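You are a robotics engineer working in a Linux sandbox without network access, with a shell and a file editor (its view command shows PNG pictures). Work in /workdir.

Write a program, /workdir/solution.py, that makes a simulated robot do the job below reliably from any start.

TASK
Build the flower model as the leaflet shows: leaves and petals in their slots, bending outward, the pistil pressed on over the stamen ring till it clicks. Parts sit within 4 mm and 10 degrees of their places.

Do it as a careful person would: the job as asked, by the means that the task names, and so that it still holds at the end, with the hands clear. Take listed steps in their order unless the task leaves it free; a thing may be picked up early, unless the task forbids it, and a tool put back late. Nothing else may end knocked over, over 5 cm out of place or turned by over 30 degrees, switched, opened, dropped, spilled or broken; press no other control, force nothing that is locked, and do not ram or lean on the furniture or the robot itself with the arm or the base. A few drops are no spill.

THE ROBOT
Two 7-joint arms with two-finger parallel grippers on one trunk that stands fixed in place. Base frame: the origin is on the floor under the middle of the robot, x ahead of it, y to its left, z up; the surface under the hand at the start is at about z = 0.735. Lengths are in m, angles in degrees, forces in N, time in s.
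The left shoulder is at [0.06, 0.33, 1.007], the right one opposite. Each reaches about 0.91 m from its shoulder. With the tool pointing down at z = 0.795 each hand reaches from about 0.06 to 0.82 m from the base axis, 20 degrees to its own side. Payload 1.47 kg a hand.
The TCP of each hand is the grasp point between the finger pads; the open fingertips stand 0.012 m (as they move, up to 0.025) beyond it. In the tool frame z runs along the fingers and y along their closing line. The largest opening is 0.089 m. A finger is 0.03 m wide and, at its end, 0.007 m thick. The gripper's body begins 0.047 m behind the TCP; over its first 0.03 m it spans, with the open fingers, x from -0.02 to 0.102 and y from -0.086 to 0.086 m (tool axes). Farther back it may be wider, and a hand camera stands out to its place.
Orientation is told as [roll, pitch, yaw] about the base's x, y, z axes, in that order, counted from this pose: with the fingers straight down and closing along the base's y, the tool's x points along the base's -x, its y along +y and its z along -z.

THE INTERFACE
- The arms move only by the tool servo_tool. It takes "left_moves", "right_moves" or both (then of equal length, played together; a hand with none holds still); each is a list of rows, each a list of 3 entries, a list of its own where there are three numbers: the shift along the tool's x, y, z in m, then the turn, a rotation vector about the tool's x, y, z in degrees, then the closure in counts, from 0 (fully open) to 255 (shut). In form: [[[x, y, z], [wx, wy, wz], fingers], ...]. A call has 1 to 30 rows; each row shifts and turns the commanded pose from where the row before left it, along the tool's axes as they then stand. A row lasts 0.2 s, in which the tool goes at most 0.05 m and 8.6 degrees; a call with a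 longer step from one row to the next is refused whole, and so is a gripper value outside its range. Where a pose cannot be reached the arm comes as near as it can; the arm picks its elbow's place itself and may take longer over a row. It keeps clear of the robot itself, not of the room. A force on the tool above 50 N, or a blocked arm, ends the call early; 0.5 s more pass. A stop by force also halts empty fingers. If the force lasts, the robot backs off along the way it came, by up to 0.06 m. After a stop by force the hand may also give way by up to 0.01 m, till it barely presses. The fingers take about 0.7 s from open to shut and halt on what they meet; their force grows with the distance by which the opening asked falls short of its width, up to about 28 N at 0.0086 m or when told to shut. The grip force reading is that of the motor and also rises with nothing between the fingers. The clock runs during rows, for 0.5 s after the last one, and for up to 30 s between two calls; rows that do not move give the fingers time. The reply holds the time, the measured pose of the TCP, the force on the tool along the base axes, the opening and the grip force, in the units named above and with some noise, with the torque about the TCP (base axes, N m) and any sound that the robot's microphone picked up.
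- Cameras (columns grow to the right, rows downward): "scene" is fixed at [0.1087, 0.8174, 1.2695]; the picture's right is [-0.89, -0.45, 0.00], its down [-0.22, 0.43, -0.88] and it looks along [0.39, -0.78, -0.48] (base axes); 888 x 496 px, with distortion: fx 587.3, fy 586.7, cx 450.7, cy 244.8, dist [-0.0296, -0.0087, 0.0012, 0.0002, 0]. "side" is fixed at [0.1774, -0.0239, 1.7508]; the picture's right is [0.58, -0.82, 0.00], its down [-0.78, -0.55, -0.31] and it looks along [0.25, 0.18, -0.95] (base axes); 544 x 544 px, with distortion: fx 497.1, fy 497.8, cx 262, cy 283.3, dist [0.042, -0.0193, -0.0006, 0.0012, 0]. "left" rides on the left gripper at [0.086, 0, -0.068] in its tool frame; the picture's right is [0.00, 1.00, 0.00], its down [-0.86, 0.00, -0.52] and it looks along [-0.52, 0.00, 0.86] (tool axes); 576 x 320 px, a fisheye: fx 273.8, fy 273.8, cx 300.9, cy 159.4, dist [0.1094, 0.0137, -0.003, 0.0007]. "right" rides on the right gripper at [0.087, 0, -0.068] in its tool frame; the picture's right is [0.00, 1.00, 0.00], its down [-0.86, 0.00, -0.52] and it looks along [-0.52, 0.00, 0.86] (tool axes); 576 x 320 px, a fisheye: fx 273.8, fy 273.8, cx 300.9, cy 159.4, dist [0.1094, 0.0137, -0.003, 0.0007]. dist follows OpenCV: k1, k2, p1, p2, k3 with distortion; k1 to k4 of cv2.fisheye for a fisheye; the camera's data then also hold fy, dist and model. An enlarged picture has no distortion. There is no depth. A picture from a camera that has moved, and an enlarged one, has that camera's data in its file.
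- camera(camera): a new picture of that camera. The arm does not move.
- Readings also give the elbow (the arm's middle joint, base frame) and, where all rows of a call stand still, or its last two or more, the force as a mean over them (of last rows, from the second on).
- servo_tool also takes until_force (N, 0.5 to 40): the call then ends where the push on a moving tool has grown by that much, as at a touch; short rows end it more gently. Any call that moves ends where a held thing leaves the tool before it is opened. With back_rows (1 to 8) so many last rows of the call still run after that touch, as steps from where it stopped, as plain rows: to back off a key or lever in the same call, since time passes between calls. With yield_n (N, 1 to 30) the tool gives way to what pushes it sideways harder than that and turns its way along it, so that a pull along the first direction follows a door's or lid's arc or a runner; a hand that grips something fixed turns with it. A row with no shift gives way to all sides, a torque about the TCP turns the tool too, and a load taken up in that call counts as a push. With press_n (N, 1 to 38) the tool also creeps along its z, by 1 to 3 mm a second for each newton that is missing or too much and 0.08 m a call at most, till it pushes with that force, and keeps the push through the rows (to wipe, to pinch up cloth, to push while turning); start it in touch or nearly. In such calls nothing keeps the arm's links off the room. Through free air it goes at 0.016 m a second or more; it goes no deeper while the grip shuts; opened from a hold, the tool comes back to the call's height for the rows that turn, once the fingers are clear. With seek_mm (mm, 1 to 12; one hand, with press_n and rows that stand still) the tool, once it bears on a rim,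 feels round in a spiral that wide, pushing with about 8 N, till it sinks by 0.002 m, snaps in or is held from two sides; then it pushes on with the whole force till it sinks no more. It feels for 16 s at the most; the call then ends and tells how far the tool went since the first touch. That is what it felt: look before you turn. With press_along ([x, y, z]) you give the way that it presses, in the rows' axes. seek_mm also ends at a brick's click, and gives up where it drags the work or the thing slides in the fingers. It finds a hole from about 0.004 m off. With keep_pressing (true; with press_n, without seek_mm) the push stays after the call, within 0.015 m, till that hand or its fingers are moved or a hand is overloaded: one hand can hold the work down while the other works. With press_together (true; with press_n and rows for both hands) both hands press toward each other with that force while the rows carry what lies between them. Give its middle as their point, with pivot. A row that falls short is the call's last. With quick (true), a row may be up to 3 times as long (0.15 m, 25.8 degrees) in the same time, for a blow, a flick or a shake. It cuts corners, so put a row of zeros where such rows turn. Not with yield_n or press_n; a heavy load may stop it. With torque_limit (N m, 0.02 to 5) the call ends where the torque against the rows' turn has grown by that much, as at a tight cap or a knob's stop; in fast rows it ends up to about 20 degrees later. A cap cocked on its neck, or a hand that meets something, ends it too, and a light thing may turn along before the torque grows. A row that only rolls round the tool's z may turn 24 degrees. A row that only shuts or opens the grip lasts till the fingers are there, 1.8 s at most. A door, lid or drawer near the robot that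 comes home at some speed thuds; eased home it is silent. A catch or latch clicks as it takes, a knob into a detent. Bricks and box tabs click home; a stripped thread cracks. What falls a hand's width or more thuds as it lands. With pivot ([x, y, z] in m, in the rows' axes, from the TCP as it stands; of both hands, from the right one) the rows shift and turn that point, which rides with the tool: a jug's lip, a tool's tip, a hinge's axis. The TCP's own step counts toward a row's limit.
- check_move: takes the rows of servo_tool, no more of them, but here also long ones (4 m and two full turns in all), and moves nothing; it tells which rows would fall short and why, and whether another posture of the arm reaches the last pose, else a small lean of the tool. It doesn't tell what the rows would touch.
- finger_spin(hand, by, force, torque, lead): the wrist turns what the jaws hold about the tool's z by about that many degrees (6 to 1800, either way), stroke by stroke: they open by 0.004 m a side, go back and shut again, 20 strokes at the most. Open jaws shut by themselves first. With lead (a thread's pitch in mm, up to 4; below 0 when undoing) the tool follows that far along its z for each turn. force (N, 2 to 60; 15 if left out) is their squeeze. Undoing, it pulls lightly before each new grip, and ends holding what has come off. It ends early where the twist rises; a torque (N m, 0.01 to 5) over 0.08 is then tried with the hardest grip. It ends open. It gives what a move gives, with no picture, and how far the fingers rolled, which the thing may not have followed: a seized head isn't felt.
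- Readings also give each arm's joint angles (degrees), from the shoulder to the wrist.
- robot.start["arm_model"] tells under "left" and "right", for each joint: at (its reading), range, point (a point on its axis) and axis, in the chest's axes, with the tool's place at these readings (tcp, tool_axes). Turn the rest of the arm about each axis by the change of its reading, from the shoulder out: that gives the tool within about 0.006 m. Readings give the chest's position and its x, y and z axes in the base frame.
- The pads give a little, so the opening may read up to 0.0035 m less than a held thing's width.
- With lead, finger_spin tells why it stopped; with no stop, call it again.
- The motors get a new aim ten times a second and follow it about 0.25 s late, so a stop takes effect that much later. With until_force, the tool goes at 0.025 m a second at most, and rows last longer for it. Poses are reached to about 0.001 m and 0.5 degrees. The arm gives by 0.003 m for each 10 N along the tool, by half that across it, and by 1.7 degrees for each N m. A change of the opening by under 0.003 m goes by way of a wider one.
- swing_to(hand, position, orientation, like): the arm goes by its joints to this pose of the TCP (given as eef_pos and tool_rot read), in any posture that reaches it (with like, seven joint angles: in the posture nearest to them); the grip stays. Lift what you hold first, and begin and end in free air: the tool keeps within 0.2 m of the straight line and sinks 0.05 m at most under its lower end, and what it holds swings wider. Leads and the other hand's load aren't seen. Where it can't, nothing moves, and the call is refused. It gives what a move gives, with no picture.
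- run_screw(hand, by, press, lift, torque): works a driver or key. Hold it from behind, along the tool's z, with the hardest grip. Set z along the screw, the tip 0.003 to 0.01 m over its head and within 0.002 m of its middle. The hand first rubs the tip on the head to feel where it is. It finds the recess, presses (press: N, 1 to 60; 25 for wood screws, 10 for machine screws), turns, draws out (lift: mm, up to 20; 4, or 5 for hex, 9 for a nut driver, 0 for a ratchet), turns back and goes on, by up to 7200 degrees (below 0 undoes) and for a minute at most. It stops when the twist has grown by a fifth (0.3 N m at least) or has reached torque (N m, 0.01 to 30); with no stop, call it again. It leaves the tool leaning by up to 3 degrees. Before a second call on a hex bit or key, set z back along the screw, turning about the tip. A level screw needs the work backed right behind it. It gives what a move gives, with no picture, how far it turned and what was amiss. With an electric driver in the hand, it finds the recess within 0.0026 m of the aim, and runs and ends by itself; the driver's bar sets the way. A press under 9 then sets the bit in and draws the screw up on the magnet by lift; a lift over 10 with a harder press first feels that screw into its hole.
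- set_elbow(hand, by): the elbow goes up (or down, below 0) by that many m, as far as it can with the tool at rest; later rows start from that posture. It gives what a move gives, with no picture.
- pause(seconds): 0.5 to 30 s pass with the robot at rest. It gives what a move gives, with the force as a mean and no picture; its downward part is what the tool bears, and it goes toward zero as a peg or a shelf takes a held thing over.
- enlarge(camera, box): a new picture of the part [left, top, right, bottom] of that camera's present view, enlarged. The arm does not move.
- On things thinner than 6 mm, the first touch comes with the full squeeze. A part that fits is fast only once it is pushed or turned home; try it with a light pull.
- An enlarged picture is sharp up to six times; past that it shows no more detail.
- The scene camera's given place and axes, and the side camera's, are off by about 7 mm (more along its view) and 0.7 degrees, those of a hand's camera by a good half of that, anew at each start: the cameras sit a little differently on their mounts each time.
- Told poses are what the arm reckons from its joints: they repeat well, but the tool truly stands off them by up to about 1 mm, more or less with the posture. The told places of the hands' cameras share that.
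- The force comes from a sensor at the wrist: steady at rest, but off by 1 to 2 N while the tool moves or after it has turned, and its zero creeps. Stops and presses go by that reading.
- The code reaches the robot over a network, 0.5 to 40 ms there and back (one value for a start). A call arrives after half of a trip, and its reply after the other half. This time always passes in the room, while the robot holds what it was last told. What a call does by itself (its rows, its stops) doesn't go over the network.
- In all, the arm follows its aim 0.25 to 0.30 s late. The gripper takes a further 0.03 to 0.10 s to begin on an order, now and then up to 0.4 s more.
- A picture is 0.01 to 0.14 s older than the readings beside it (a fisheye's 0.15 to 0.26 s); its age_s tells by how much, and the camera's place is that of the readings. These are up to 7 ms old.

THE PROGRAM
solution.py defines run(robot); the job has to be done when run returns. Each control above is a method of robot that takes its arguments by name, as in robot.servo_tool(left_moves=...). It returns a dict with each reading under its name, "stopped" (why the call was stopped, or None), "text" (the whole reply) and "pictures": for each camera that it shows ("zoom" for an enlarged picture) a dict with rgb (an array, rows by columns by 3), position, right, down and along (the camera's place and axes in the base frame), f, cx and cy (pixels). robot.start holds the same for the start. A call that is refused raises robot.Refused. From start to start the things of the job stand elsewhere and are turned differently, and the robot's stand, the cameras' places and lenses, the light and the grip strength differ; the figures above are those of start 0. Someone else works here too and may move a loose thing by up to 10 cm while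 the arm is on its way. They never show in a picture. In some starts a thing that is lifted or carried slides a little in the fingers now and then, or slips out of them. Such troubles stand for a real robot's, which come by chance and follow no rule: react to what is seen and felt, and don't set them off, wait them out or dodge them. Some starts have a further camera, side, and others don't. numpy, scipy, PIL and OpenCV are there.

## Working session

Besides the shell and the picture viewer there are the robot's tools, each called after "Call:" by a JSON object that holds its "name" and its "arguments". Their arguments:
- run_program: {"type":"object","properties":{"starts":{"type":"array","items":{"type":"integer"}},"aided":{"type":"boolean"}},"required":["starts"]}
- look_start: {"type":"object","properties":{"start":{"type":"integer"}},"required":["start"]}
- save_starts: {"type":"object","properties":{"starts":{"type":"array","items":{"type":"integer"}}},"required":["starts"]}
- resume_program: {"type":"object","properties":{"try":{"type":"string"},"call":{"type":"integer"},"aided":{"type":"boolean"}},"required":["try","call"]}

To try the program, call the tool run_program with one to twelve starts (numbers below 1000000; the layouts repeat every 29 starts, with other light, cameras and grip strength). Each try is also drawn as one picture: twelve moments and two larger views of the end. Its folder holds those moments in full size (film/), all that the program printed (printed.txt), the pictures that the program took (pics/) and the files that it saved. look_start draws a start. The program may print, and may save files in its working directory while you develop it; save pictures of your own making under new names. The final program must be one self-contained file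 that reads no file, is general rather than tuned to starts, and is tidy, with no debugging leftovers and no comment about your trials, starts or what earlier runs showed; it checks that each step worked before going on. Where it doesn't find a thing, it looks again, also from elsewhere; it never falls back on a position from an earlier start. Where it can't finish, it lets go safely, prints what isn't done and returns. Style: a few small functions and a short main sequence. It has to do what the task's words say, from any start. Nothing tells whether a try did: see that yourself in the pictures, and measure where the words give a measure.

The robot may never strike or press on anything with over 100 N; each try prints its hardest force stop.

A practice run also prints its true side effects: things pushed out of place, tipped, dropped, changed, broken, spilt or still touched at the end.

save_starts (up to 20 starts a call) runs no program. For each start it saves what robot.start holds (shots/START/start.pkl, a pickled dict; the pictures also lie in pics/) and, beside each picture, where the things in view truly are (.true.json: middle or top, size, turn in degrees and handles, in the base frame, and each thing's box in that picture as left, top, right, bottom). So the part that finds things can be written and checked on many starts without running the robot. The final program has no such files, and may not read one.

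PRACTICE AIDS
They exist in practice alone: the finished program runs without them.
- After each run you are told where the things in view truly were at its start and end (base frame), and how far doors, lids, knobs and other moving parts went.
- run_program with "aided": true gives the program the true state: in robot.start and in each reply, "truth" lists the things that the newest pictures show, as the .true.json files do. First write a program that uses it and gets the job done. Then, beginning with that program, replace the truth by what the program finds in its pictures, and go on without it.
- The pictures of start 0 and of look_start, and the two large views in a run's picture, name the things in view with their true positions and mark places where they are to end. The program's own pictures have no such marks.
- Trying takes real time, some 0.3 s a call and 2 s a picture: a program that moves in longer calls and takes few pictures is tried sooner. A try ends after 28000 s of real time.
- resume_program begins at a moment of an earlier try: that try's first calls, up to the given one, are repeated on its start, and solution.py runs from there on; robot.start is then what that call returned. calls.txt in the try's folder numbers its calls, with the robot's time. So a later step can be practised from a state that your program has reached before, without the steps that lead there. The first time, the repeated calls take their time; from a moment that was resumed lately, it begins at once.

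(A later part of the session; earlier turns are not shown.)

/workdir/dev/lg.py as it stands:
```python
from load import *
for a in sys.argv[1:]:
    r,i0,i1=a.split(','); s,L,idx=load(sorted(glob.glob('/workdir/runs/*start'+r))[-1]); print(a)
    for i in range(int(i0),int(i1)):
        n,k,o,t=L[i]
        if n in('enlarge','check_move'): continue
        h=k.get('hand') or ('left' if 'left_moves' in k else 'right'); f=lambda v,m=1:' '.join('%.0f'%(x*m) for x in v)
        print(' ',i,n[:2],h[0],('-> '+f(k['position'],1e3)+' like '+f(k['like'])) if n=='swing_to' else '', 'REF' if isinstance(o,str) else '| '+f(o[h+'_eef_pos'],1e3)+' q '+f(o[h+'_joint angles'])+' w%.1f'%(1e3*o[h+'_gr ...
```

Call:
{"name": "run_program", "arguments": {"starts": [339,345,346,347,348,349,350,351,352,353,354,355]}}

```text
start 339: the program ran to its end; ended at 1214 s after 649 calls; force stops 0; side effects: none; picture: runs/018_start339/film.png
truly, at the start (base frame, m): flower stand middle [0.625, 0.029, 0.802], turned -92.0 degrees; green leaf middle [0.618, 0.18, 0.74], turned 9.0 degrees; green leaf middle [0.773, -0.016, 0.74], turned -107.0 degrees; stamen ring middle [0.516, 0.149, 0.756], turned -30.0 degrees; pink petal middle [0.559, -0.35, 0.737], turned -79.0 degrees; pink petal middle [0.508, 0.042, 0.737], turned 65.0 degrees; pink petal middle [0.494, -0.259, 0.737], turned -139.0 degrees; pink petal middle [0.539, -0.124, 0.739], turned -79.0 degrees; pink petal middle [0.751, 0.092, 0.737], turned -5.0 degrees; pistil middle [0.733, 0.226, 0.776], turned 70.0 degrees; leaf board middle [0.674, 0.298, 0.747], turned -92.0 degrees; petal board middle [0.643, -0.188, 0.745], turned -86.0 degrees
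truly, at the end (base frame, m): flower stand middle [0.453, -0.005, 0.802], turned 180.0 degrees; green leaf middle [0.381, -0.004, 0.793], turned 180.0 degrees; green leaf middle [0.525, -0.005, 0.793], turned 0.0 degrees; stamen ring middle [0.453, -0.004, 0.874], turned 90.0 degrees; pink petal middle [0.404, -0.022, 0.88], turned -163.0 degrees; pink petal middle [0.502, -0.021, 0.88], turned -18.0 degrees; pink petal middle [0.453, -0.056, 0.88], turned -91.0 degrees; pink petal middle [0.423, 0.037, 0.88], turned 126.0 degrees; pink petal middle [0.483, 0.037, 0.88], turned 54.0 degrees; pistil middle [0.453, -0.005, 0.892], turned 139.0 degrees; folded blue t-shirt middle [0.626, -0.517, 0.766], turned -89.0 degrees; folded green t-shirt middle [0.629, -0.513, 0.745], turned -91.0 degrees
The flower is built.

start 345: the program ran to its end; ended at 1232 s after 684 calls; force stops 0; side effects: none; picture: runs/018_start345/film.png
truly, at the start (base frame, m): flower stand middle [0.581, -0.022, 0.802], turned -90.0 degrees; green leaf middle [0.604, 0.206, 0.748], turned 147.0 degrees; green leaf middle [0.69, 0.026, 0.74], turned 94.0 degrees; stamen ring middle [0.745, 0.203, 0.754], turned -89.0 degrees; pink petal middle [0.433, -0.255, 0.737], turned -66.0 degrees; pink petal middle [0.55, -0.158, 0.741], turned -77.0 degrees; pink petal middle [0.446, -0.023, 0.737], turned -119.0 degrees; pink petal middle [0.555, -0.393, 0.737], turned -176.0 degrees; pink petal middle [0.705, -0.17, 0.737], turned -56.0 degrees; pistil middle [0.749, 0.127, 0.768], turned -114.0 degrees; leaf board middle [0.597, 0.215, 0.747], turned -93.0 degrees; petal board middle [0.595, -0.25, 0.745], turned -90.0 degrees
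truly, at the end (base frame, m): flower stand middle [0.473, 0.017, 0.802], turned 1.0 degrees; green leaf middle [0.402, 0.014, 0.793], turned -179.0 degrees; green leaf middle [0.545, 0.018, 0.793], turned 1.0 degrees; stamen ring middle [0.474, 0.017, 0.874], turned -43.0 degrees; pink petal middle [0.442, -0.025, 0.88], turned -124.0 degrees; pink petal middle [0.505, -0.024, 0.88], turned -53.0 degrees; pink petal middle [0.471, 0.068, 0.88], turned 91.0 degrees; pink petal middle [0.522, 0.035, 0.88], turned 19.0 degrees; pink petal middle [0.424, 0.031, 0.88], turned 163.0 degrees; pistil middle [0.473, 0.017, 0.892], turned -70.0 degrees; folded blue t-shirt middle [0.576, -0.567, 0.766], turned -89.0 degrees; folded green t-shirt middle [0.579, -0.563, 0.745], turned -91.0 degrees; petal board middle [0.598, -0.249, 0.745], turned -90.0 degrees; leaf board middle [0.598, 0.217, 0.747], turned -93.0 degrees
The flower is built.

start 346: the program ran to its end; ended at 1370 s after 745 calls; force stops 0; side effects: none; picture: runs/018_start346/film.png
truly, at the start (base frame, m): flower stand middle [0.583, -0.004, 0.802], turned 143.0 degrees; green leaf middle [0.774, 0.061, 0.74], turned -103.0 degrees; green leaf middle [0.66, 0.225, 0.748], turned -135.0 degrees; stamen ring middle [0.857, 0.095, 0.756], turned -85.0 degrees; pink petal middle [0.685, -0.337, 0.748], turned 21.0 degrees; pink petal middle [0.589, -0.325, 0.742], turned 12.0 degrees; pink petal middle [0.588, -0.196, 0.741], turned -88.0 degrees; pink petal middle [0.821, -0.368, 0.737], turned -113.0 degrees; pink petal middle [0.721, -0.112, 0.737], turned 83.0 degrees; pistil middle [0.527, -0.126, 0.768], turned -75.0 degrees; leaf board middle [0.695, 0.18, 0.747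], turned -90.0 degrees
truly, at the end (base frame, m): flower stand middle [0.473, 0.014, 0.802], turned 180.0 degrees; green leaf middle [0.401, 0.014, 0.793], turned 180.0 degrees; green leaf middle [0.545, 0.014, 0.793], turned 0.0 degrees; stamen ring middle [0.473, 0.014, 0.874], turned 134.0 degrees; pink petal middle [0.522, -0.003, 0.88], turned -18.0 degrees; pink petal middle [0.474, -0.038, 0.88], turned -91.0 degrees; pink petal middle [0.504, 0.055, 0.88], turned 54.0 degrees; pink petal middle [0.424, -0.002, 0.88], turned -162.0 degrees; pink petal middle [0.445, 0.057, 0.88], turned 126.0 degrees; pistil middle [0.473, 0.014, 0.892], turned 172.0 degrees
Setback: stopped in row 15 (left hand): the held thing left the tool
Setback: stopped in row 12 (left hand): the held thing left the tool
Setback: stopped in row 12 (right hand): the held thing left the tool
The flower is built.

start 347: the program ran to its end; ended at 1167 s after 639 calls; force stops 0; side effects: none; picture: runs/018_start347/film.png
truly, at the start (base frame, m): flower stand middle [0.595, -0.06, 0.802], turned -90.0 degrees; green leaf middle [0.599, 0.178, 0.748], turned 123.0 degrees; green leaf middle [0.735, 0.044, 0.74], turned -73.0 degrees; stamen ring middle [0.439, 0.077, 0.756], turned -96.0 degrees; pink petal middle [0.541, -0.156, 0.737], turned 123.0 degrees; pink petal middle [0.524, -0.374, 0.741], turned -130.0 degrees; pink petal middle [0.652, 0.068, 0.737], turned 15.0 degrees; pink petal middle [0.418, -0.16, 0.737], turned -154.0 degrees; pink petal middle [0.665, -0.426, 0.741], turned -111.0 degrees; pistil middle [0.447, 0.142, 0.745], turned 73.0 degrees; petal board middle [0.595, -0.3, 0.745], turned -90.0 degrees; leaf board middle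 [0.595, 0.18, 0.747], turned -90.0 degrees; folded blue t-shirt middle [0.576, -0.617, 0.766], turned -89.0 degrees; folded green t-shirt middle [0.579, -0.613, 0.745], turned -91.0 degrees
truly, at the end (base frame, m): flower stand middle [0.515, -0.004, 0.802], turned 2.0 degrees; green leaf middle [0.587, -0.001, 0.793], turned 2.0 degrees; green leaf middle [0.444, -0.007, 0.793], turned -178.0 degrees; stamen ring middle [0.516, -0.004, 0.874], turned 93.0 degrees; pink petal middle [0.563, 0.015, 0.88], turned 20.0 degrees; pink petal middle [0.512, 0.047, 0.88], turned 92.0 degrees; pink petal middle [0.485, -0.046, 0.88], turned -124.0 degrees; pink petal middle [0.548, -0.045, 0.88], turned -52.0 degrees; pink petal middle [0.466, 0.009, 0.88], turned 164.0 degrees; pistil middle [0.515, -0.004, 0.892], turned 97.0 degrees; petal board middle [0.595, -0.3, 0.745], turned -90.0 degrees; folded blue t-shirt middle [0.576, -0.617, 0.766], turned -89.0 degrees; folded green t-shirt middle [0.579, -0.613, 0.745], turned -91.0 degrees
Setback: the petal is not where it should be
Setback: the petal is not where it should be
Setback: the petal is not where it should be
Setback: the petal has moved
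The flower is built.

start 348: the program ran to its end; ended at 1399 s after 615 calls; force stops 0; side effects: none; picture: runs/018_start348/film.png
truly, at the start (base frame, m): flower stand middle [0.572, 0.096, 0.802], turned -83.0 degrees; green leaf middle [0.457, 0.226, 0.74], turned 153.0 degrees; green leaf middle [0.445, 0.41, 0.74], turned 172.0 degrees; stamen ring middle [0.698, 0.34, 0.764], turned 150.0 degrees; pink petal middle [0.436, -0.225, 0.737], turned -120.0 degrees; pink petal middle [0.674, -0.015, 0.737], turned 87.0 degrees; pink petal middle [0.402, 0.097, 0.737], turned -19.0 degrees; pink petal middle [0.571, -0.241, 0.745], turned 163.0 degrees; pink petal middle [0.744, 0.021, 0.737], turned 136.0 degrees; pistil middle [0.662, 0.198, 0.768], turned 10.0 degrees; petal board middle [0.596, -0.161, 0.745], turned -90.0 degrees; leaf board middle [0.666, 0.308, 0.747], turned -91.0 degrees
truly, at the end (base frame, m): flower stand middle [0.534, 0.037, 0.802], turned 0.0 degrees; green leaf middle [0.606, 0.037, 0.793], turned 0.0 degrees; green leaf middle [0.462, 0.037, 0.793], turned 180.0 degrees; stamen ring middle [0.535, 0.037, 0.874], turned 0.0 degrees; pink petal middle [0.502, -0.003, 0.88], turned -126.0 degrees; pink petal middle [0.583, 0.053, 0.88], turned 18.0 degrees; pink petal middle [0.485, 0.053, 0.88], turned 162.0 degrees; pink petal middle [0.532, 0.089, 0.88], turned 90.0 degrees; pink petal middle [0.564, -0.005, 0.88], turned -54.0 degrees; pistil middle [0.534, 0.037, 0.892], turned 103.0 degrees; folded blue t-shirt middle [0.575, -0.467, 0.766], turned -89.0 degrees; folded green t-shirt middle [0.578, -0.463, 0.745], turned -91.0 degrees; leaf board middle [0.666, 0.308, 0.747], turned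 -91.0 degrees
Setback: stopped in row 8 (left hand): the force on the tool changed by as much as was asked
Setback: stopped in row 16 (left hand): the held thing left the tool
The flower is built.

start 349: the program ran to its end; ended at 1487 s after 824 calls; force stops 0; side effects: none; picture: runs/018_start349/film.png
truly, at the start (base frame, m): flower stand middle [0.47, -0.086, 0.802], turned 112.0 degrees; green leaf middle [0.697, 0.156, 0.744], turned 138.0 degrees; green leaf middle [0.469, 0.079, 0.744], turned -83.0 degrees; stamen ring middle [0.633, 0.242, 0.764], turned 82.0 degrees; pink petal middle [0.815, -0.313, 0.737], turned -43.0 degrees; pink petal middle [0.677, -0.163, 0.737], turned 76.0 degrees; pink petal middle [0.467, -0.331, 0.741], turned 76.0 degrees; pink petal middle [0.608, -0.243, 0.741], turned 142.0 degrees; pink petal middle [0.655, 0.019, 0.737], turned -166.0 degrees; pistil middle [0.591, -0.165, 0.768], turned -137.0 degrees; petal board middle [0.578, -0.321, 0.745], turned -86.0 degrees; leaf board middle [0.595, 0.18, 0.747], turned -90.0 degrees; folded blue t-shirt middle [0.576, -0.617, 0.766], turned -89.0 degrees; folded green t-shirt middle [0.579, -0.613, 0.745], turned -91.0 degrees
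truly, at the end (base frame, m): flower stand middle [0.494, -0.048, 0.802], turned 180.0 degrees; green leaf middle [0.422, -0.047, 0.793], turned 180.0 degrees; green leaf middle [0.565, -0.049, 0.793], turned 0.0 degrees; stamen ring middle [0.494, -0.048, 0.874], turned 44.0 degrees; pink petal middle [0.465, -0.005, 0.88], turned 126.0 degrees; pink petal middle [0.526, -0.008, 0.88], turned 54.0 degrees; pink petal middle [0.495, -0.1, 0.88], turned -91.0 degrees; pink petal middle [0.445, -0.064, 0.88], turned -162.0 degrees; pink petal middle [0.542, -0.065, 0.88], turned -18.0 degrees; pistil middle [0.494, -0.048, 0.892], turned 162.0 degrees; petal board middle [0.578, -0.321, 0.745], turned -86.0 degrees; folded blue t-shirt middle [0.576, -0.617, 0.766], turned -89.0 degrees; folded green t-shirt middle [0.579, -0.613, 0.745], turned -91.0 degrees
Setback: the fingers met something beside the leaf
Setback: the leaf is not where it should be
Setback: the fingers missed the leaf
The flower is built.

start 350: the program ran to its end; ended at 557 s after 264 calls; force stops 0; side effects: none; picture: runs/018_start350/film.png
truly, at the start (base frame, m): flower stand middle [0.64, -0.074, 0.802], turned 10.0 degrees; green leaf middle [0.753, -0.02, 0.74], turned 148.0 degrees; green leaf middle [0.635, 0.122, 0.742], turned -77.0 degrees; stamen ring middle [0.622, 0.187, 0.764], turned -108.0 degrees; pink petal middle [0.493, -0.119, 0.737], turned 105.0 degrees; pink petal middle [0.682, -0.38, 0.745], turned 58.0 degrees; pink petal middle [0.575, -0.314, 0.745], turned -108.0 degrees; pink petal middle [0.788, -0.112, 0.737], turned 65.0 degrees; pink petal middle [0.552, -0.213, 0.738], turned 6.0 degrees; pistil middle [0.754, 0.094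, 0.768], turned 65.0 degrees; leaf board middle [0.645, 0.18, 0.747], turned -90.0 degrees; petal board middle [0.62, -0.317, 0.745], turned -112.0 degrees
truly, at the end (base frame, m): flower stand middle [0.472, 0.037, 0.802], turned 0.0 degrees; green leaf middle [0.753, -0.02, 0.74], turned 148.0 degrees; green leaf middle [0.4, 0.037, 0.793], turned -180.0 degrees; stamen ring middle [0.622, 0.187, 0.764], turned -108.0 degrees; pink petal middle [0.493, -0.119, 0.737], turned 105.0 degrees; pink petal middle [0.682, -0.38, 0.745], turned 58.0 degrees; pink petal middle [0.575, -0.314, 0.745], turned -108.0 degrees; pink petal middle [0.788, -0.112, 0.737], turned 65.0 degrees; pink petal middle [0.552, -0.213, 0.738], turned 6.0 degrees; pistil middle [0.754, 0.094, 0.768], turned 65.0 degrees; flower leaflet middle [0.955, 0.058, 0.868], turned -92.0 degrees; leaf board middle [0.645, 0.18, 0.747], turned -90.0 degrees; petal board middle [0.62, -0.317, 0.745], turned -112.0 degrees
Setback: the leaf has moved
Setback: the fingers met something beside the leaf
Setback: the leaf has moved
Setback: the leaf has moved
Setback: the leaf has moved
Setback: the leaf has moved
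Not done: leaf of step 2, stamen ring of step 3, pistil of step 4, petal of step 5, petal of step 5, petal of step 5, petal of step 6, petal of step 6

start 351: the program ran to its end; ended at 953 s after 538 calls; force stops 0; side effects: none; picture: runs/018_start351/film.png
truly, at the start (base frame, m): flower stand middle [0.621, -0.025, 0.802], turned 154.0 degrees; green leaf middle [0.821, -0.103, 0.74], turned -46.0 degrees; green leaf middle [0.49, 0.291, 0.74], turned -35.0 degrees; stamen ring middle [0.565, 0.152, 0.756], turned -121.0 degrees; pink petal middle [0.539, -0.172, 0.737], turned 117.0 degrees; pink petal middle [0.776, -0.348, 0.745], turned -118.0 degrees; pink petal middle [0.818, 0.031, 0.737], turned 152.0 degrees; pink petal middle [0.62, -0.308, 0.745], turned 18.0 degrees; pink petal middle [0.681, -0.184, 0.737], turned -19.0 degrees; pistil middle [0.728, 0.244, 0.776], turned 103.0 degrees; leaf board middle [0.695, 0.18, 0.747], turned -90.0 degrees; folded blue t-shirt middle [0.676, -0.617, 0.766], turned -89.0 degrees; folded green t-shirt middle [0.679, -0.613, 0.745], turned -91.0 degrees
truly, at the end (base frame, m): flower stand middle [0.472, -0.007, 0.802], turned -180.0 degrees; green leaf middle [0.4, -0.006, 0.793], turned -180.0 degrees; green leaf middle [0.544, -0.007, 0.793], turned 0.0 degrees; stamen ring middle [0.472, -0.007, 0.874], turned -180.0 degrees; pink petal middle [0.423, -0.022, 0.88], turned -162.0 degrees; pink petal middle [0.504, 0.034, 0.88], turned 54.0 degrees; pink petal middle [0.521, -0.023, 0.88], turned -18.0 degrees; pink petal middle [0.472, -0.058, 0.88], turned -90.0 degrees; pink petal middle [0.442, 0.035, 0.88], turned 126.0 degrees; pistil middle [0.472, -0.007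, 0.892], turned 146.0 degrees
Setback: the fingers met something beside the leaf
The flower is built.

start 352: the program ran to its end; ended at 1558 s after 812 calls; force stops 0; side effects: none; picture: runs/018_start352/film.png
truly, at the start (base frame, m): flower stand middle [0.696, -0.061, 0.802], turned 88.0 degrees; green leaf middle [0.742, -0.212, 0.74], turned 107.0 degrees; green leaf middle [0.682, 0.087, 0.745], turned 76.0 degrees; stamen ring middle [0.491, 0.068, 0.756], turned 132.0 degrees; pink petal middle [0.836, -0.375, 0.737], turned -83.0 degrees; pink petal middle [0.461, -0.102, 0.737], turned -134.0 degrees; pink petal middle [0.645, -0.237, 0.741], turned -144.0 degrees; pink petal middle [0.661, -0.466, 0.737], turned -163.0 degrees; pink petal middle [0.573, -0.174, 0.737], turned 68.0 degrees; pistil middle [0.536, -0.006, 0.768], turned -59.0 degrees; leaf board middle [0.634, 0.147, 0.747], turned -73.0 degrees; petal board middle [0.645, -0.352, 0.745], turned -89.0 degrees
truly, at the end (base frame, m): flower stand middle [0.452, 0.058, 0.802], turned 0.0 degrees; green leaf middle [0.524, 0.058, 0.793], turned 0.0 degrees; green leaf middle [0.38, 0.057, 0.793], turned -180.0 degrees; stamen ring middle [0.451, 0.058, 0.874], turned -90.0 degrees; pink petal middle [0.482, 0.017, 0.88], turned -54.0 degrees; pink petal middle [0.45, 0.11, 0.88], turned 90.0 degrees; pink petal middle [0.501, 0.075, 0.88], turned 18.0 degrees; pink petal middle [0.421, 0.017, 0.88], turned -125.0 degrees; pink petal middle [0.403, 0.075, 0.88], turned 162.0 degrees; pistil middle [0.452, 0.058, 0.892], turned -14.0 degrees; petal board middle [0.647, -0.355, 0.745], turned -89.0 degrees
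Setback: the leaf is not where it should be
The flower is built.

start 353: the program ran to its end; ended at 661 s after 197 calls; force stops 0; side effects: none; picture: runs/018_start353/film.png
truly, at the start (base frame, m): flower stand middle [0.681, 0.038, 0.802], turned 174.0 degrees; green leaf middle [0.55, -0.068, 0.74], turned -44.0 degrees; green leaf middle [0.716, 0.288, 0.741], turned 1.0 degrees; stamen ring middle [0.795, 0.187, 0.756], turned -68.0 degrees; pink petal middle [0.519, 0.138, 0.737], turned 137.0 degrees; pink petal middle [0.522, -0.274, 0.737], turned 102.0 degrees; pink petal middle [0.542, -0.153, 0.741], turned 139.0 degrees; pink petal middle [0.672, -0.299, 0.741], turned -94.0 degrees; pink petal middle [0.795, -0.075, 0.737], turned 163.0 degrees; pistil middle [0.648, 0.37, 0.768], turned 7.0 degrees; leaf board middle [0.637, 0.283, 0.747], turned -90.0 degrees
truly, at the end (base frame, m): flower stand middle [0.432, 0.035, 0.802], turned -180.0 degrees; green leaf middle [0.55, -0.068, 0.74], turned -44.0 degrees; green leaf middle [0.432, 0.287, 0.737], turned 89.0 degrees; stamen ring middle [0.795, 0.187, 0.756], turned -68.0 degrees; pink petal middle [0.519, 0.138, 0.737], turned 137.0 degrees; pink petal middle [0.522, -0.274, 0.737], turned 102.0 degrees; pink petal middle [0.542, -0.153, 0.741], turned 139.0 degrees; pink petal middle [0.672, -0.299, 0.741], turned -94.0 degrees; pink petal middle [0.795, -0.075, 0.737], turned 163.0 degrees; pistil middle [0.648, 0.37, 0.768], turned 7.0 degrees; petal board middle [0.645, -0.2, 0.745], turned -90.0 degrees; leaf board middle [0.637, 0.283, 0.747], turned -90.0 degrees
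Setback: the arm fell short of a pose
Setback: the arm fell short of a pose
Setback: the arm fell short of a pose
Setback: the arm fell short of a pose
Setback: the arm fell short of a pose
Setback: the arm fell short of a pose
Not done: leaf of step 2, leaf of step 2, stamen ring of step 3, pistil of step 4, petal of step 5, petal of step 5, petal of step 5, petal of step 6, petal of step 6

start 354: the program ran to its end; ended at 1137 s after 628 calls; force stops 0; side effects: none; picture: runs/018_start354/film.png
truly, at the start (base frame, m): flower stand middle [0.671, 0.027, 0.802], turned -90.0 degrees; green leaf middle [0.496, 0.082, 0.74], turned -109.0 degrees; green leaf middle [0.575, 0.241, 0.74], turned 86.0 degrees; stamen ring middle [0.678, 0.371, 0.764], turned -52.0 degrees; pink petal middle [0.38, 0.166, 0.737], turned 62.0 degrees; pink petal middle [0.506, -0.224, 0.741], turned -133.0 degrees; pink petal middle [0.62, 0.139, 0.737], turned -51.0 degrees; pink petal middle [0.661, -0.225, 0.741], turned 121.0 degrees; pink petal middle [0.547, -0.113, 0.745], turned 23.0 degrees; pistil middle [0.509, 0.015, 0.768], turned -22.0 degrees; leaf board middle [0.604, 0.342, 0.747], turned -99.0 degrees; petal board middle [0.595, -0.15, 0.745], turned -90.0 degrees
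truly, at the end (base frame, m): flower stand middle [0.473, 0.014, 0.802], turned 180.0 degrees; green leaf middle [0.545, 0.013, 0.793], turned 0.0 degrees; green leaf middle [0.401, 0.014, 0.793], turned 180.0 degrees; stamen ring middle [0.473, 0.014, 0.874], turned -90.0 degrees; pink petal middle [0.475, -0.038, 0.88], turned -90.0 degrees; pink petal middle [0.504, 0.055, 0.88], turned 54.0 degrees; pink petal middle [0.424, -0.003, 0.88], turned -162.0 degrees; pink petal middle [0.522, -0.002, 0.88], turned -18.0 degrees; pink petal middle [0.444, 0.056, 0.88], turned 126.0 degrees; pistil middle [0.473, 0.014, 0.892], turned 120.0 degrees; folded blue t-shirt middle [0.575, -0.467, 0.766], turned -89.0 degrees; folded green t-shirt middle [0.578, -0.463, 0.745], turned -91.0 degrees; leaf board middle [0.604, 0.342, 0.747], turned -99.0 degrees
Setback: stopped in row 15 (right hand): the held thing left the tool
Setback: stopped in row 11 (right hand): the held thing left the tool
The flower is built.

start 355: the program ran to its end; ended at 2007 s after 1056 calls; force stops 0; side effects: none; picture: runs/018_start355/film.png
truly, at the start (base frame, m): flower stand middle [0.542, 0.096, 0.802], turned -112.0 degrees; green leaf middle [0.689, 0.194, 0.74], turned 60.0 degrees; green leaf middle [0.561, 0.484, 0.74], turned 51.0 degrees; stamen ring middle [0.569, 0.358, 0.764], turned 104.0 degrees; pink petal middle [0.506, -0.092, 0.746], turned 104.0 degrees; pink petal middle [0.514, -0.185, 0.746], turned 124.0 degrees; pink petal middle [0.502, -0.012, 0.737], turned 56.0 degrees; pink petal middle [0.613, -0.045, 0.737], turned -19.0 degrees; pink petal middle [0.692, -0.083, 0.739], turned -99.0 degrees; pistil middle [0.478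, 0.217, 0.768], turned -138.0 degrees; leaf board middle [0.59, 0.328, 0.747], turned -90.0 degrees; petal board middle [0.588, -0.163, 0.745], turned -91.0 degrees; flower leaflet middle [0.916, 0.181, 0.868], turned -87.0 degrees
truly, at the end (base frame, m): flower stand middle [0.449, 0.057, 0.802], turned -180.0 degrees; green leaf middle [0.521, 0.057, 0.793], turned 0.0 degrees; green leaf middle [0.378, 0.057, 0.793], turned -180.0 degrees; stamen ring middle [0.449, 0.057, 0.874], turned 46.0 degrees; pink petal middle [0.449, 0.006, 0.88], turned -90.0 degrees; pink petal middle [0.419, 0.099, 0.88], turned 126.0 degrees; pink petal middle [0.499, 0.042, 0.88], turned -18.0 degrees; pink petal middle [0.48, 0.099, 0.88], turned 54.0 degrees; pink petal middle [0.4, 0.042, 0.88], turned -162.0 degrees; pistil middle [0.449, 0.057, 0.892], turned -74.0 degrees; folded blue t-shirt middle [0.576, -0.467, 0.766], turned -89.0 degrees; leaf board middle [0.59, 0.328, 0.747], turned -90.0 degrees; folded green t-shirt middle [0.578, -0.463, 0.745], turned -91.0 degrees
Setback: stopped in row 7 (left hand): the held thing left the tool
Setback: the leaf has moved
Setback: no leaf is in sight
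Setback: the stand has moved
Setback: stopped in row 11 (right hand): the held thing left the tool
Setback: the fingers missed the petal
Setback: stopped in row 12 (right hand): the held thing left the tool
Setback: stopped in row 10 (right hand): the held thing left the tool
Setback: stopped in row 12 (right hand): the held thing left the tool
Setback: stopped in row 12 (right hand): the held thing left the tool
Setback: stopped in row 8 (left hand): the held thing left the tool
The flower is built.
```

```bash
cd /workdir; python dev/sm.py '018_*350' '018_*353' '018_*355'  '018_*347' '018_*349'; grep -v "riders\|] stand\|   cost" runs/018_start350/notes.txt | tail -48 | cut -c1-190 | grep -v survey
```

```text
018_start350 
 19 R stand w008 (-5,0,0,10) t5 
 50 L leaf w037 (-65,0,0,5) t12 lay 
 85 L leaf w037 (-5,180,0,10) t62 D s1 0.219 
 132 L leaf w007 (85,0,0,10) t32 sk20 !leaf has moved 
 156 L leaf w007 (85,180,0,10) t32 sk20 ! something beside leaf 
 182 L leaf w007 (85,0,0,10) t33 sk20 !leaf has moved 
 208 L leaf w007 (85,180,0,10) t36 sk20 !leaf has moved 
 232 R leaf w007 (165,180,0,5) t49 sk-20 !leaf has moved 
 256 L leaf w007 (85,0,0,10) t33 sk20 !leaf has moved
018_start353 
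 19 L stand w008 (-5,0,0,10) t5 
 50 L leaf w037 (-75,0,0,5) t8 sk0 lay 
 85 R leaf w007 (-65,180,0,5) t31 D !m fell short of a pose 
 106 R leaf w007 (-65,0,0,5) t31 D !m fell short of a pose 
 127 R leaf w007 (-65,180,0,5) t32 D !m fell short of a pose 
 150 R leaf w007 (-65,0,0,5) t29 D !m fell short of a pose 
 171 R leaf w007 (-65,180,0,5) t31 D !m fell short of a pose 
 192 R leaf w007 (-65,0,0,5) t31 D !m fell short of a pose
018_start355 
 19 R petal w051 (-75,180,0,10) t10 lay 
 53 L stand w008 (-5,0,0,10) t5 
 84 L leaf w007 (105,0,0,10) t10 lay 
 118 L leaf w007 (35,0,0,5) t66 D s1 -0.192 
 166 L leaf w007 (115,0,0,10) t14 lay 
 202 L leaf w007 (35,0,0,5) t68 D SWING THUD !: held thing left tool 
 230 L leaf w037 (-65,0,0,10) t15 !leaf has moved !no leaf is in sight 
 271 L leaf w037 (-85,180,0,10) t20 lay 
 305 L leaf w037 (-5,180,0,10) t60 D s0 0.747 lay !stand has moved 
 362 L leaf w037 (-5,180,0,10) t62 D s0 0.572 
 409 L stame w044 (-5,0,0,10) t4 D s2 -0.562 
 455 L pisti w019 (-5,180,0,10) t4 D s3 -1.8 
 502 R petal w051 (-25,0,0,10) t40 D THUD !: held thing left tool 
 532 R petal w051 (-25,180,0,10) t40 D s5 -0.825 
 580 R petal w051 (-55,0,7,5) t11 D s6 -1.074 
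 627 L petal w051 (-75,180,0,10) t3 lay 
 661 L petal w051 (-45,0,7,10) t20 D s4 -0.415 
 708 R petal w051 (-45,0,7,10) t22 D s7 -0.984 
 755 R petal w051 (-65,0,7,5) t1 sk0 !fingers missed petal 
 784 R petal w051 (-85,180,-7,5) t20 lay !: held thing left tool 
 815 R petal w051 (-85,0,0,5) t20 lay !: held thing left tool 
 848 R petal w051 (-75,0,7,5) t9 !: held thing left tool 
 876 R petal w051 (-75,180,0,5) t9 lay !: held thing left tool 
 909 L petal w051 (-55,180,0,10) t10 sk0 lay 
 944 L petal w051 (-55,0,0,10) t13 sk0 lay !: held thing left tool 
 975 L petal w051 (-55,0,0,10) t12 sk0 lay 
 1009 L petal w051 (-35,180,-7,5) t32 D s8 -0.555
018_start347 
 19 R stand w008 (-5,180,0,10) t5 
 50 R leaf w007 (-55,180,0,5) t48 D s0 -0.221 
 97 L leaf w007 (-115,180,0,10) t19 lay 
 131 L leaf w007 (-35,180,0,5) t67 D s1 0.198 
 179 L stame w044 (-5,0,0,10) t4 D s2 -0.49 
 226 R pisti w019 (-55,0,-7,5) t38 D s3 -2.1 
 274 R petal w051 (-35,180,7,10) t35 D s5 -0.812 
 321 R petal w051 (-45,0,7,5) t25 D s4 -1.2 
 368 R petal w051 (-65,180,0,10) t1 lay 
 401 R petal w007 (-65,180,-7,5) t23 D !not where it should be 
 425 L petal w051 (-55,0,7,5) t11 D s6 -0.864 
 472 R petal w007 (-65,180,0,10) t25 D !not where it should be 
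 496 R petal w007 (-55,180,0,10) t7 D !not where it should be 
 520 R petal w007 (5,0,0,10) t25 D !petal has moved 
 546 R petal w051 (-45,0,7,10) t21 D s8 -0.689 
 593 R petal w051 (-45,0,7,10) t19 D s7 -0.456
018_start349 
 19 R stand w008 (5,180,0,10) t5 
 50 L leaf w007 (45,0,0,5) t62 D s1 -0.363 
 97 R leaf w007 (-35,180,0,5) t57 D ! something beside leaf 
 123 L leaf w007 (-65,180,0,5) t31 D s0 0.5 
 170 R leaf w037 (5,0,0,10) t6 D s0 5.7 5.9 -0.294 
 239 R leaf w037 (5,180,0,10) t5 D lay THUD !not where it should be 
 283 L leaf w014 (115,0,0,10) t0 !fingers missed leaf 
 310 R leaf w014 (175,180,0,10) t59 sk-20 lay THUD 
 346 R leaf w037 (-5,180,0,10) t61 D s0 0.677 
 393 L stame w044 (5,0,0,10) t4 D s2 -0.615 
 439 R pisti w019 (5,180,0,10) t4 D s3 -1.6 
 486 R petal w051 (-25,0,-7,10) t34 D s4 -0.628 
 533 R petal w051 (-45,0,-7,5) t20 D s6 -0.964 
 579 L petal w051 (-65,180,0,10) t2 lay 
 614 L petal w051 (-45,0,7,10) t21 D s5 -0.791 
 661 R petal w051 (-85,0,7,10) t20 lay 
 695 R petal w051 (-45,0,7,10) t20 D s7 -0.9 
 742 R petal w051 (-45,180,-7,5) t26 sk-20 lay 
 777 L petal w051 (-45,0,7,10) t20 D s8 -0.754
[96 213.8]    >> every row is in reach
[96 213.8]    convey [0.19, 0.2, 0.21]
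[103 232.0] follow [('leaf', [400.4, 36.7, 918.7], ['36/36', '7/7'])] f3
[103 232.0]    seat 1 in hand [0.5, -0.1, -0.6][0.5, -0.5, -2.1] gap 2.3
[108 240.1] follow [('leaf', [399.5, 36.7, 818.4], ['15/15', '21/23']), ('stand', [472.8, 36.8, 803.0], ['45/45', '0/0', '0/0', '32/32'])] f4
[108 240.1]    hover [-0.4, 0.1, 23.6][0.1, 1.0, 0.0]
[110 248.2]    left to go [0.352, 0.33, 0.219] [0.2, 0.3, 5.0]
[113 249.9] follow [('leaf', [400.3, 35.9, 794.7], ['6/6', '13/14']), ('stand', [472.5, 37.0, 803.1], ['11/14', '0/0', '0/0', '25/25'])] f5
[113 249.9]    sits [1.4, 1.8, -1.0][0.8, -1.4, -0.1]
[132 274.9] follow [('leaf', [400.9, 36.2, 796.4], ['32/32', '33/33', '44/45', '47/47'])] f6
[132 274.9] take left leaf [0.754, -0.018, 0.749] w=0.007 way=(85, 0, 0, 10) tilt=32 open=0.064 skew=20 direct=False
[138 297.9] follow [('leaf', [755.5, -19.4, 743.0], ['61/61', '62/66'])] f7
[138 297.9]    shift [4.8, -2.9, -1.1] 15.1
[138 297.9] SETBACK the leaf has moved
[156 318.9] follow [('leaf', [401.0, 36.2, 796.4], ['31/31', '33/33', '45/45', '45/47'])] f8
[156 318.9] take left leaf [0.754, -0.019, 0.749] w=0.007 way=(85, 180, 0, 10) tilt=32 open=0.064 skew=20 direct=False
[162 339.6] follow [('leaf', [753.6, -21.6, 742.5], ['60/63', '62/66'])] f9
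[162 339.6]    shift [3.0, -4.5, -1.0] 14.0
[163 341.8]    >> left hand out of reach, approached as far as the arm can: row 7 (row 7: the arm is stretched; short by 0.003 m and 2.0 degrees)
[164 343.6]    >> left hand out of reach, approached as far as the arm can: row 5 (row 5: the arm is stretched; short by 0.004 m and 0.0 degrees)
[164 343.6] SETBACK the fingers met something beside the leaf
[182 366.0] follow [('leaf', [400.8, 36.3, 795.0], ['29/29', '13/13', '44/45', '46/46'])] f10
[182 366.0] take left leaf [0.756, -0.021, 0.749] w=0.007 way=(85, 0, 0, 10) tilt=33 open=0.069 skew=20 direct=False
[188 388.5] follow [('leaf', [755.0, -19.4, 742.9], ['61/61', '60/66'])] f11
[188 388.5]    shift [4.8, 0.0, -1.9] 17.0
[188 388.5] SETBACK the leaf has moved
[208 412.9] follow [('leaf', [401.0, 36.8, 795.4], ['35/37', '40/42', '44/45', '46/47'])] f12
[208 412.9] take left leaf [0.758, -0.018, 0.752] w=0.007 way=(85, 180, 0, 10) tilt=36 open=0.067 skew=20 direct=False
[214 459.7] follow [('leaf', [754.0, -21.4, 742.3], ['61/62', '62/66'])] f13
[214 459.7]    shift [1.5, -5.4, -3.6] 19.2
[214 459.7] SETBACK the leaf has moved
[232 481.6] follow [('leaf', [400.8, 36.2, 796.5], ['31/31', '32/33', '44/45', '47/47'])] f14
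[232 481.6] take right leaf [0.755, -0.019, 0.749] w=0.007 way=(165, 180, 0, 5) tilt=49 open=0.045 skew=-20 direct=False
[238 504.9] follow [('leaf', [753.9, -20.8, 741.6], ['63/64', '54/58'])] f15
[238 504.9]    shift [-1.1, -5.0, -6.7] 13.0
[238 504.9] SETBACK the leaf has moved
[256 527.6] follow [('leaf', [400.7, 36.5, 795.5], ['29/29', '12/12', '44/45', '44/47'])] f16
[256 527.6] take left leaf [0.756, -0.02, 0.749] w=0.007 way=(85, 0, 0, 10) tilt=33 open=0.069 skew=20 direct=False
[262 550.3] follow [('leaf', [755.1, -19.3, 743.1], ['61/61', '63/66'])] f17
[262 550.3]    shift [4.9, -0.1, -1.8] 17.2
[262 550.3] SETBACK the leaf has moved
[264 557.1] cpu 150.4
```

```bash
cd /workdir; grep -v "riders\|] stand\|   cost" runs/018_start353/notes.txt | tail -22 | cut -c1-220 | grep -v survey; cd dev; python lg.py 353,80,90 353,100,108
```

```text
[110 360.6]    >> right hand out of reach, approached as far as the arm can: row 3 (row 3: the arm is stretched; short by 0.007 m and 0.0 degrees)
[127 379.4] take right leaf [0.55, -0.069, 0.746] w=0.007 way=(-65, 180, 0, 5) tilt=32 open=0.047 skew=None direct=True
[130 424.6]    >> right hand out of reach, approached as far as the arm can: row 10 (row 10: the arm is stretched; short by 0.024 m and 0.0 degrees)
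[130 424.6] SETBACK the arm fell short of a pose
[131 425.8]    >> right hand out of reach, approached as far as the arm can: row 3 (row 3: the arm is stretched; short by 0.004 m and 0.0 degrees)
[150 464.2] take right leaf [0.549, -0.071, 0.748] w=0.007 way=(-65, 0, 0, 5) tilt=29 open=0.045 skew=None direct=True
[153 509.3]    >> right hand out of reach, approached as far as the arm can: row 12 (row 12: the arm is stretched; short by 0.012 m and 0.0 degrees)
[153 509.3] SETBACK the arm fell short of a pose
[154 510.2]    >> right hand out of reach, approached as far as the arm can: row 2 (row 2: the arm is stretched; short by 0.003 m and 0.0 degrees)
[171 548.4] take right leaf [0.549, -0.069, 0.747] w=0.007 way=(-65, 180, 0, 5) tilt=31 open=0.047 skew=None direct=True
[174 593.7]    >> right hand out of reach, approached as far as the arm can: row 10 (row 10: the arm is stretched; short by 0.012 m and 0.0 degrees)
[174 593.7] SETBACK the arm fell short of a pose
[175 594.9]    >> right hand out of reach, approached as far as the arm can: row 3 (row 3: the arm is stretched; short by 0.007 m and 0.0 degrees)
[192 614.3] take right leaf [0.55, -0.069, 0.746] w=0.007 way=(-65, 0, 0, 5) tilt=31 open=0.047 skew=None direct=True
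[195 656.6]    >> right hand out of reach, approached as far as the arm can: row 10 (row 10: the arm is stretched; short by 0.013 m and 0.0 degrees)
[195 656.6] SETBACK the arm fell short of a pose
[196 657.8]    >> right hand out of reach, approached as far as the arm can: row 3 (row 3: the arm is stretched; short by 0.007 m and 0.0 degrees)
[197 661.0] cpu 448.7
353,80,90
  80 sw l -> 407 394 1103 like -23 -19 -2 115 21 93 68 | 407 394 1102 q -23 -19 -3 116 22 92 68 w88.8 F 0 0 -0
  81 sw r -> 406 -392 1110 like -16 -18 -9 114 23 94 68 | 406 -392 1109 q -17 -18 -9 114 23 94 68 w88.8 F -1 0 0
  82 pa r  | 406 -392 1109 q -17 -18 -9 114 23 94 68 w88.8 F -1 0 -0
  85 sw r -> 475 -98 1045 like 15 71 34 43 -25 103 -148 | 475 -98 1045 q -5 41 59 62 -21 122 -138 w88.8 F -0 -0 0
  86 se r  | 475 -98 1045 q -5 41 59 62 -21 122 -138 w46.4 F -1 -0 0
  87 se r  | 569 -52 861 q 19 73 41 23 -32 119 -150 w46.4 F 0 -0 -0
  88 se r  | 569 -53 864 q 20 73 40 22 -31 120 -150 w46.4 F -0 -0 0
  89 se r  | 480 -98 1044 q -1 38 49 61 -17 120 -142 w46.4 F -0 0 -0
353,100,108
  101 sw l -> 407 394 1103 like -23 -19 -3 115 21 93 68 | 407 395 1103 q -22 -19 -3 116 21 92 68 w88.8 F 0 1 -0
  102 sw r -> 406 -392 1110 like -16 -18 -10 114 22 94 68 | 406 -393 1110 q -16 -18 -10 114 23 94 68 w88.8 F -0 0 0
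  103 pa r  | 406 -392 1110 q -16 -18 -10 114 22 94 68 w88.8 F -0 1 0
  106 sw r -> 475 -99 1045 like 29 66 -4 45 6 100 20 | 476 -98 1045 q 10 32 28 63 -7 118 30 w88.8 F -0 0 -0
  107 se r  | 475 -99 1045 q 10 32 28 64 -7 118 30 w47.2 F -0 0 -0
```

```bash
cd /workdir; sed -n '/^class Grasp/,/def cost(self, hand/p' src/5_planning.py; cat dev/why.py; cat dev/cl.py | head -30; cat dev/plan1.py
```

```text
class Grasp:
    """How to pick a thing up, and whether it can go to its seat without a new grip."""
    hand: Hand
    part: Thing
    pinch: Pinch
    hold: np.ndarray
    spin: np.ndarray
    skew: float = None
    direct: bool = False
    margin: float = 0.011

    def aim(self):
        """The tool pose, centred on what of the thing will lie between the pads, and the opening."""
        part, width = self.part, self.pinch.width
        tool = self.pinch.approached(part.kind, part.pose @ self.spin, self.skew) @ self.hold
        x, y, z = carry(inv(tool), part.points).T
        y = y[(abs(x) < 0.019) & (z < finger_reach(width) + 0.004)]
        if part.kind is not STAND and len(y):
            tool, width = tool @ pose((0, (y.max() + y.min()) / 2, 0)), max(np.ptp(y), width)
        lowest = carry(tool, hand_corners(self.pinch.width))[..., 2].min()
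        return raised(tool, max(TABLE + MM - lowest, 0)), min(width + 2 * self.margin, 0.085)


def standoff(tool):
    return tool @ pose((0, 0, -0.055))


class Obstacles:
    """Points that a hand has to keep clear of; with leeway it may brush them."""

    def __init__(self, points, leeway=0):
        self.points, self.leeway = np.float32(points), leeway
        self.tree = KDTree(points)

    def distance(self, points):
        return self.tree.query(points, distance_upper_bound=0.08)[0]

    def gap(self, tool, *openings):
        """The least clearance of the gripper; its body has to keep farther off than its fingers."""
        x, y, z = np.float32(tool[:3, :3].T) @ (self.points - np.float32(tool[:3, 3])).T
        near = (z < 0.035) & (abs(y) < 0.1) & (abs(x - 0.025) < 0.1)
        local = np.array([x[near], abs(y[near]), z[near]])
        boxes = np.float32([hand_boxes(opening) for opening in openings])[..., None]
        gaps = np.maximum(boxes[:, :, 0] - local, local - boxes[:, :, 1]).max(2).min(2, initial=0.02)
        return min(gaps[:, :3].min(), gaps[:, 3:].min() - 0.005) + self.leeway

    def cost(self, hand, tool, *openings):
from c1 import *
import collections
S.note=lambda *a:None
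b=at('start'+sys.argv[1],int(sys.argv[2])); seats=[s for s in b.empty_seats() if s.step==b.empty_seats()[0].step]; parts=[p for p in b.loose() if p.kind is seats[0].kind]
P=Planner(b,parts,[g for s in seats for g in s.goals(b.stand.pose)],[b.stand.pose[:3,3]]); p=parts[0]; ob=b.obstacles([p])
print(p.middle,tr(p),'yaw %.0f'%np.degrees(np.arctan2(p.pose[1,2],p.pose[0,2])),'leaflet y',b.clutter[b.clutter[:,2]>.8][:,1].min())
O=sorted(P.options(p,True),key=lambda o:o[0]); R=[]
for c,g in O:
    tool,op=replace(g,margin=.0035).aim(); h=g.hand; pc,j,fa=h.posture(tool); gate=h.gate(tool)
    gw=min(ob.gap(f,op) for low in(standoff(tool),raised(tool,.04)) for f in(low,between(low,gate,.2),between(low,gate,.45)))
    R.append((ob.gap(tool,op,g.pinch.width),gw,pc,h.stretch(tool),h.stretch(gate),-1 if fa is None else ob.distance(fa).min(),h.name,S._fmt(g)[:60],j))
print(len(R),'gap ok',sum(r[0]>-MM for r in R),'posture ok',sum(r[2]<9 for r in R))
for r in sorted(R,key=lambda r:-r[0])[:7]+sorted([r for r in R if r[2]<9],key=lambda r:-r[0])[:5]: print('gap %.0f way %.0f post %.1f str %.3f %.3f fa %.2f'%(r[0]*1e3,r[1]*1e3,*r[2:6]),*r[6:8],None if r[8] is None else np.int32(r[8][3:6]))
# the clutter and things of a state from above, and the tiles
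from sv import *
run,k=sys.argv[1].split(','); b=bench('start'+run,int(k)); V=views_at(b,tiles_of(b)[:4])
im=np.full((400,640,3),255,np.uint8); px=lambda p:(int(320-p[1]*430),int(470-p[0]*430))
for p in b.clutter[np.argsort(b.clutter[:,2])]: z=min((p[2]-TABLE)/.06,1); cv2.circle(im,px(p),1,(int(255*z),int(200*(1-z)),int(255*(1-z))),-1)
for p in b.roomy: cv2.circle(im,px(p),1,(0,200,0),-1)
for t in b.things:
    for p in t.points[::3]: im[px(p)[::-1]]=0
mont([im]+[v.p['rgb'] for v in V],'/tmp/a.png',cols=5,size=340)
print([(p.kind.name,np.round(p.middle,3).tolist(),tr(p)) for p in b.loose() if p.kind is not PETAL])
from load import *
import time
S=lib(); exec(open('rec.py').read(),S.__dict__); globals().update({k:v for k,v in S.__dict__.items() if k[0]!='_'})
SC=pickle.load(open('scenes.pkl','rb')); K={k.name:k for k in(STAND,LEAF,RING,PISTIL,PETAL)}
WAYS=[]; W=[]; w0=S.weigh
def w1(*a): r=w0(*a); W.append(r[0]); return r
S.weigh=w1
s,L,idx=load('009_start203')
if 0: print([np.int32(Bench(Stub(s)).hands[0].posture(pose((0.55, 0.28, 1.2)) @ turn('zy', (roll, 150)))[1]).tolist() for roll in range(0, 360, 60)])
for run in (sorted(SC)[int(sys.argv[1])::2] if len(sys.argv[1])==1 else [r for r in sorted(SC) if r[-3:] in sys.argv[1:]]):
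    th,cl,ro=SC[run]; b=Bench(Stub(s)); T=[Thing(K[n],p) for n,p,_ in th]; b.stand,b.parts,b.clutter,b.roomy=T[0],T[1:],cl,ro; b.clicked=True
    print(run[-3:],end=''); t0=time.time()
    def way(g,tool,hr):
        h=g.hand; t=raised(g.aim()[0],.05); h.readings.update({h.name+'_eef_pos':t[:3,3],h.name+'_tool_rot':Rotation.from_matrix((t@turn('y',180))[:3,:3]).as_euler('xyz',degrees=True),h.name+'_joint angles':h.joints_for(g.aim()[0]),h.name+'_gripper_width':g.pinch.width})
        w=next(low_ways(b,g,tool,hr),None); WAYS.append((g.part.kind.name,g.direct,w and round(w[0][2,3]-TABLE,2)))
    def lay(pl,g):
        b.tried+=[g.aim()[0],pl.place(g,g.aim()[0])]; way(g,b.tried[-1],.05); P=b.tried[-1]@inv(g.hold)
        if abs(P[2,2]-TOPPLING[2,2])<.1 and P[2,0]<0:
            tip=Thing(g.part.kind,P).points; tip=tip[tip[:,2].argmin()]; P=pose(tip)@pose(axes=P[:3,:3])@turn('y',66-125)@pose(axes=P[:3,:3].T)@pose(-tip)@P
        if g.pinch.flat:
            best=min(((apart(g.pinch.levelled(g.part.kind,turn('z',y)@r),P)[1],y,i) for y in range(0,360,10) for i,r in enumerate(g.part.kind.rests) if g.pinch.fits(r)))
            F=turn('z',best[1])@g.part.kind.rests[best[2]]; F=pose(carry(P,g.part.kind.body.middle)-carry(F,g.part.kind.body.middle))@F; P=raised(F,TABLE-.002-carry(F,g.part.kind.body.points)[:,2].min())
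        g.part.pose=P; g.part.pose=raised(P,max(TABLE+MM-g.part.foot,0)); return P[:2,3]
    try:
      for r in range(24):
        if not b.empty_seats(): break
        if not handy(b.stand):
            site,lane,bl=plan_site(b)
            if bl:
                pl=Planner(b,bl[:1],[g for q in SEATS if q.kind is bl[0].kind for g in q.goals(site)][:3],lane); g=pl.grasp(False); print(' aside',end=''); lay(pl,g)
            else:
                g=plan_carry(b,site); print(' stand',site[:2,3],end=''); b.stand.pose=site
            b.tried.clear(); continue
        seats=[q for q in b.empty_seats() if q.step==b.empty_seats()[0].step]
        pl=Planner(b,[p for p in b.loose() if p.kind is seats[0].kind],[g for q in seats for g in q.goals(b.stand.pose)],[b.stand.pose[:3,3]]); g=pl.grasp(True) or pl.grasp(False,.004); c='%.1f'%W[-1]
        if g is None:
            h,t,sh=plan_push(b,pl.parts[0]); print(' DRAG',sh,t[:3,2],end=''); pl.parts[0].pose=pose(sh)@pl.parts[0].pose; continue
        print(' ',g.part.kind.name[:2],'D' if g.direct else 'r',c.split('.')[0],end='',sep='')
        if g.direct:
            b.tried.clear()
            ob=b.obstacles([g.part]); q=min(seats,key=lambda q:min(ease(g.hand,G[None]@g.hold,g.pinch.width)[0]+ob.cost(g.hand,G@g.hold,g.pinch.width+.002) for G in q.goals(b.stand.pose)))
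            g.hand.readings[g.hand.name+'_gripper_width']=g.pinch.width; tl=min(q.goals(b.stand.pose),key=lambda G:ease(g.hand,G[None]@g.hold,0)[0]+ob.cost(g.hand,G@g.hold,g.pinch.width+.002))@g.hold; w=plan_watch(b,g,tl); way(g,tl,.125)
            g.part.pose=b.stand.pose@q.pose@turn('y',3*(q.kind.symmetry==1))
        else:
            u=lambda p:(p.middle[:2],*np.int32([np.degrees(np.arccos(p.pose[2,2])),np.degrees(np.arctan2(p.pose[2,1],-p.pose[2,0])),np.degrees(np.arctan2(p.pose[1,2],p.pose[0,2]))]).tolist())
            a=u(g.part); f=S._fmt(g); lay(pl,g)
            if len(sys.argv[1])>1: print(g.hand.name,f,a,'->',u(g.part),S._TXT[-1].split()[-1])
    except Setback as e: pickle.dump([(t.kind.name,t.pose) for t in b.things],open('/tmp/stuck'+run[-3:]+'.pkl','wb')); print('  SETBACK',e,[p.middle for p in b.loose() if p.kind is seats[0].kind])
    print('  %.0fs'%(time.time()-t0),flush=True)
import collections
for k in sorted({w[:2] for w in WAYS}): print(k,sorted(collections.Counter(int(round((w[2] or 1)*20)*5) for w in WAYS if w[:2]==k).items()))
```

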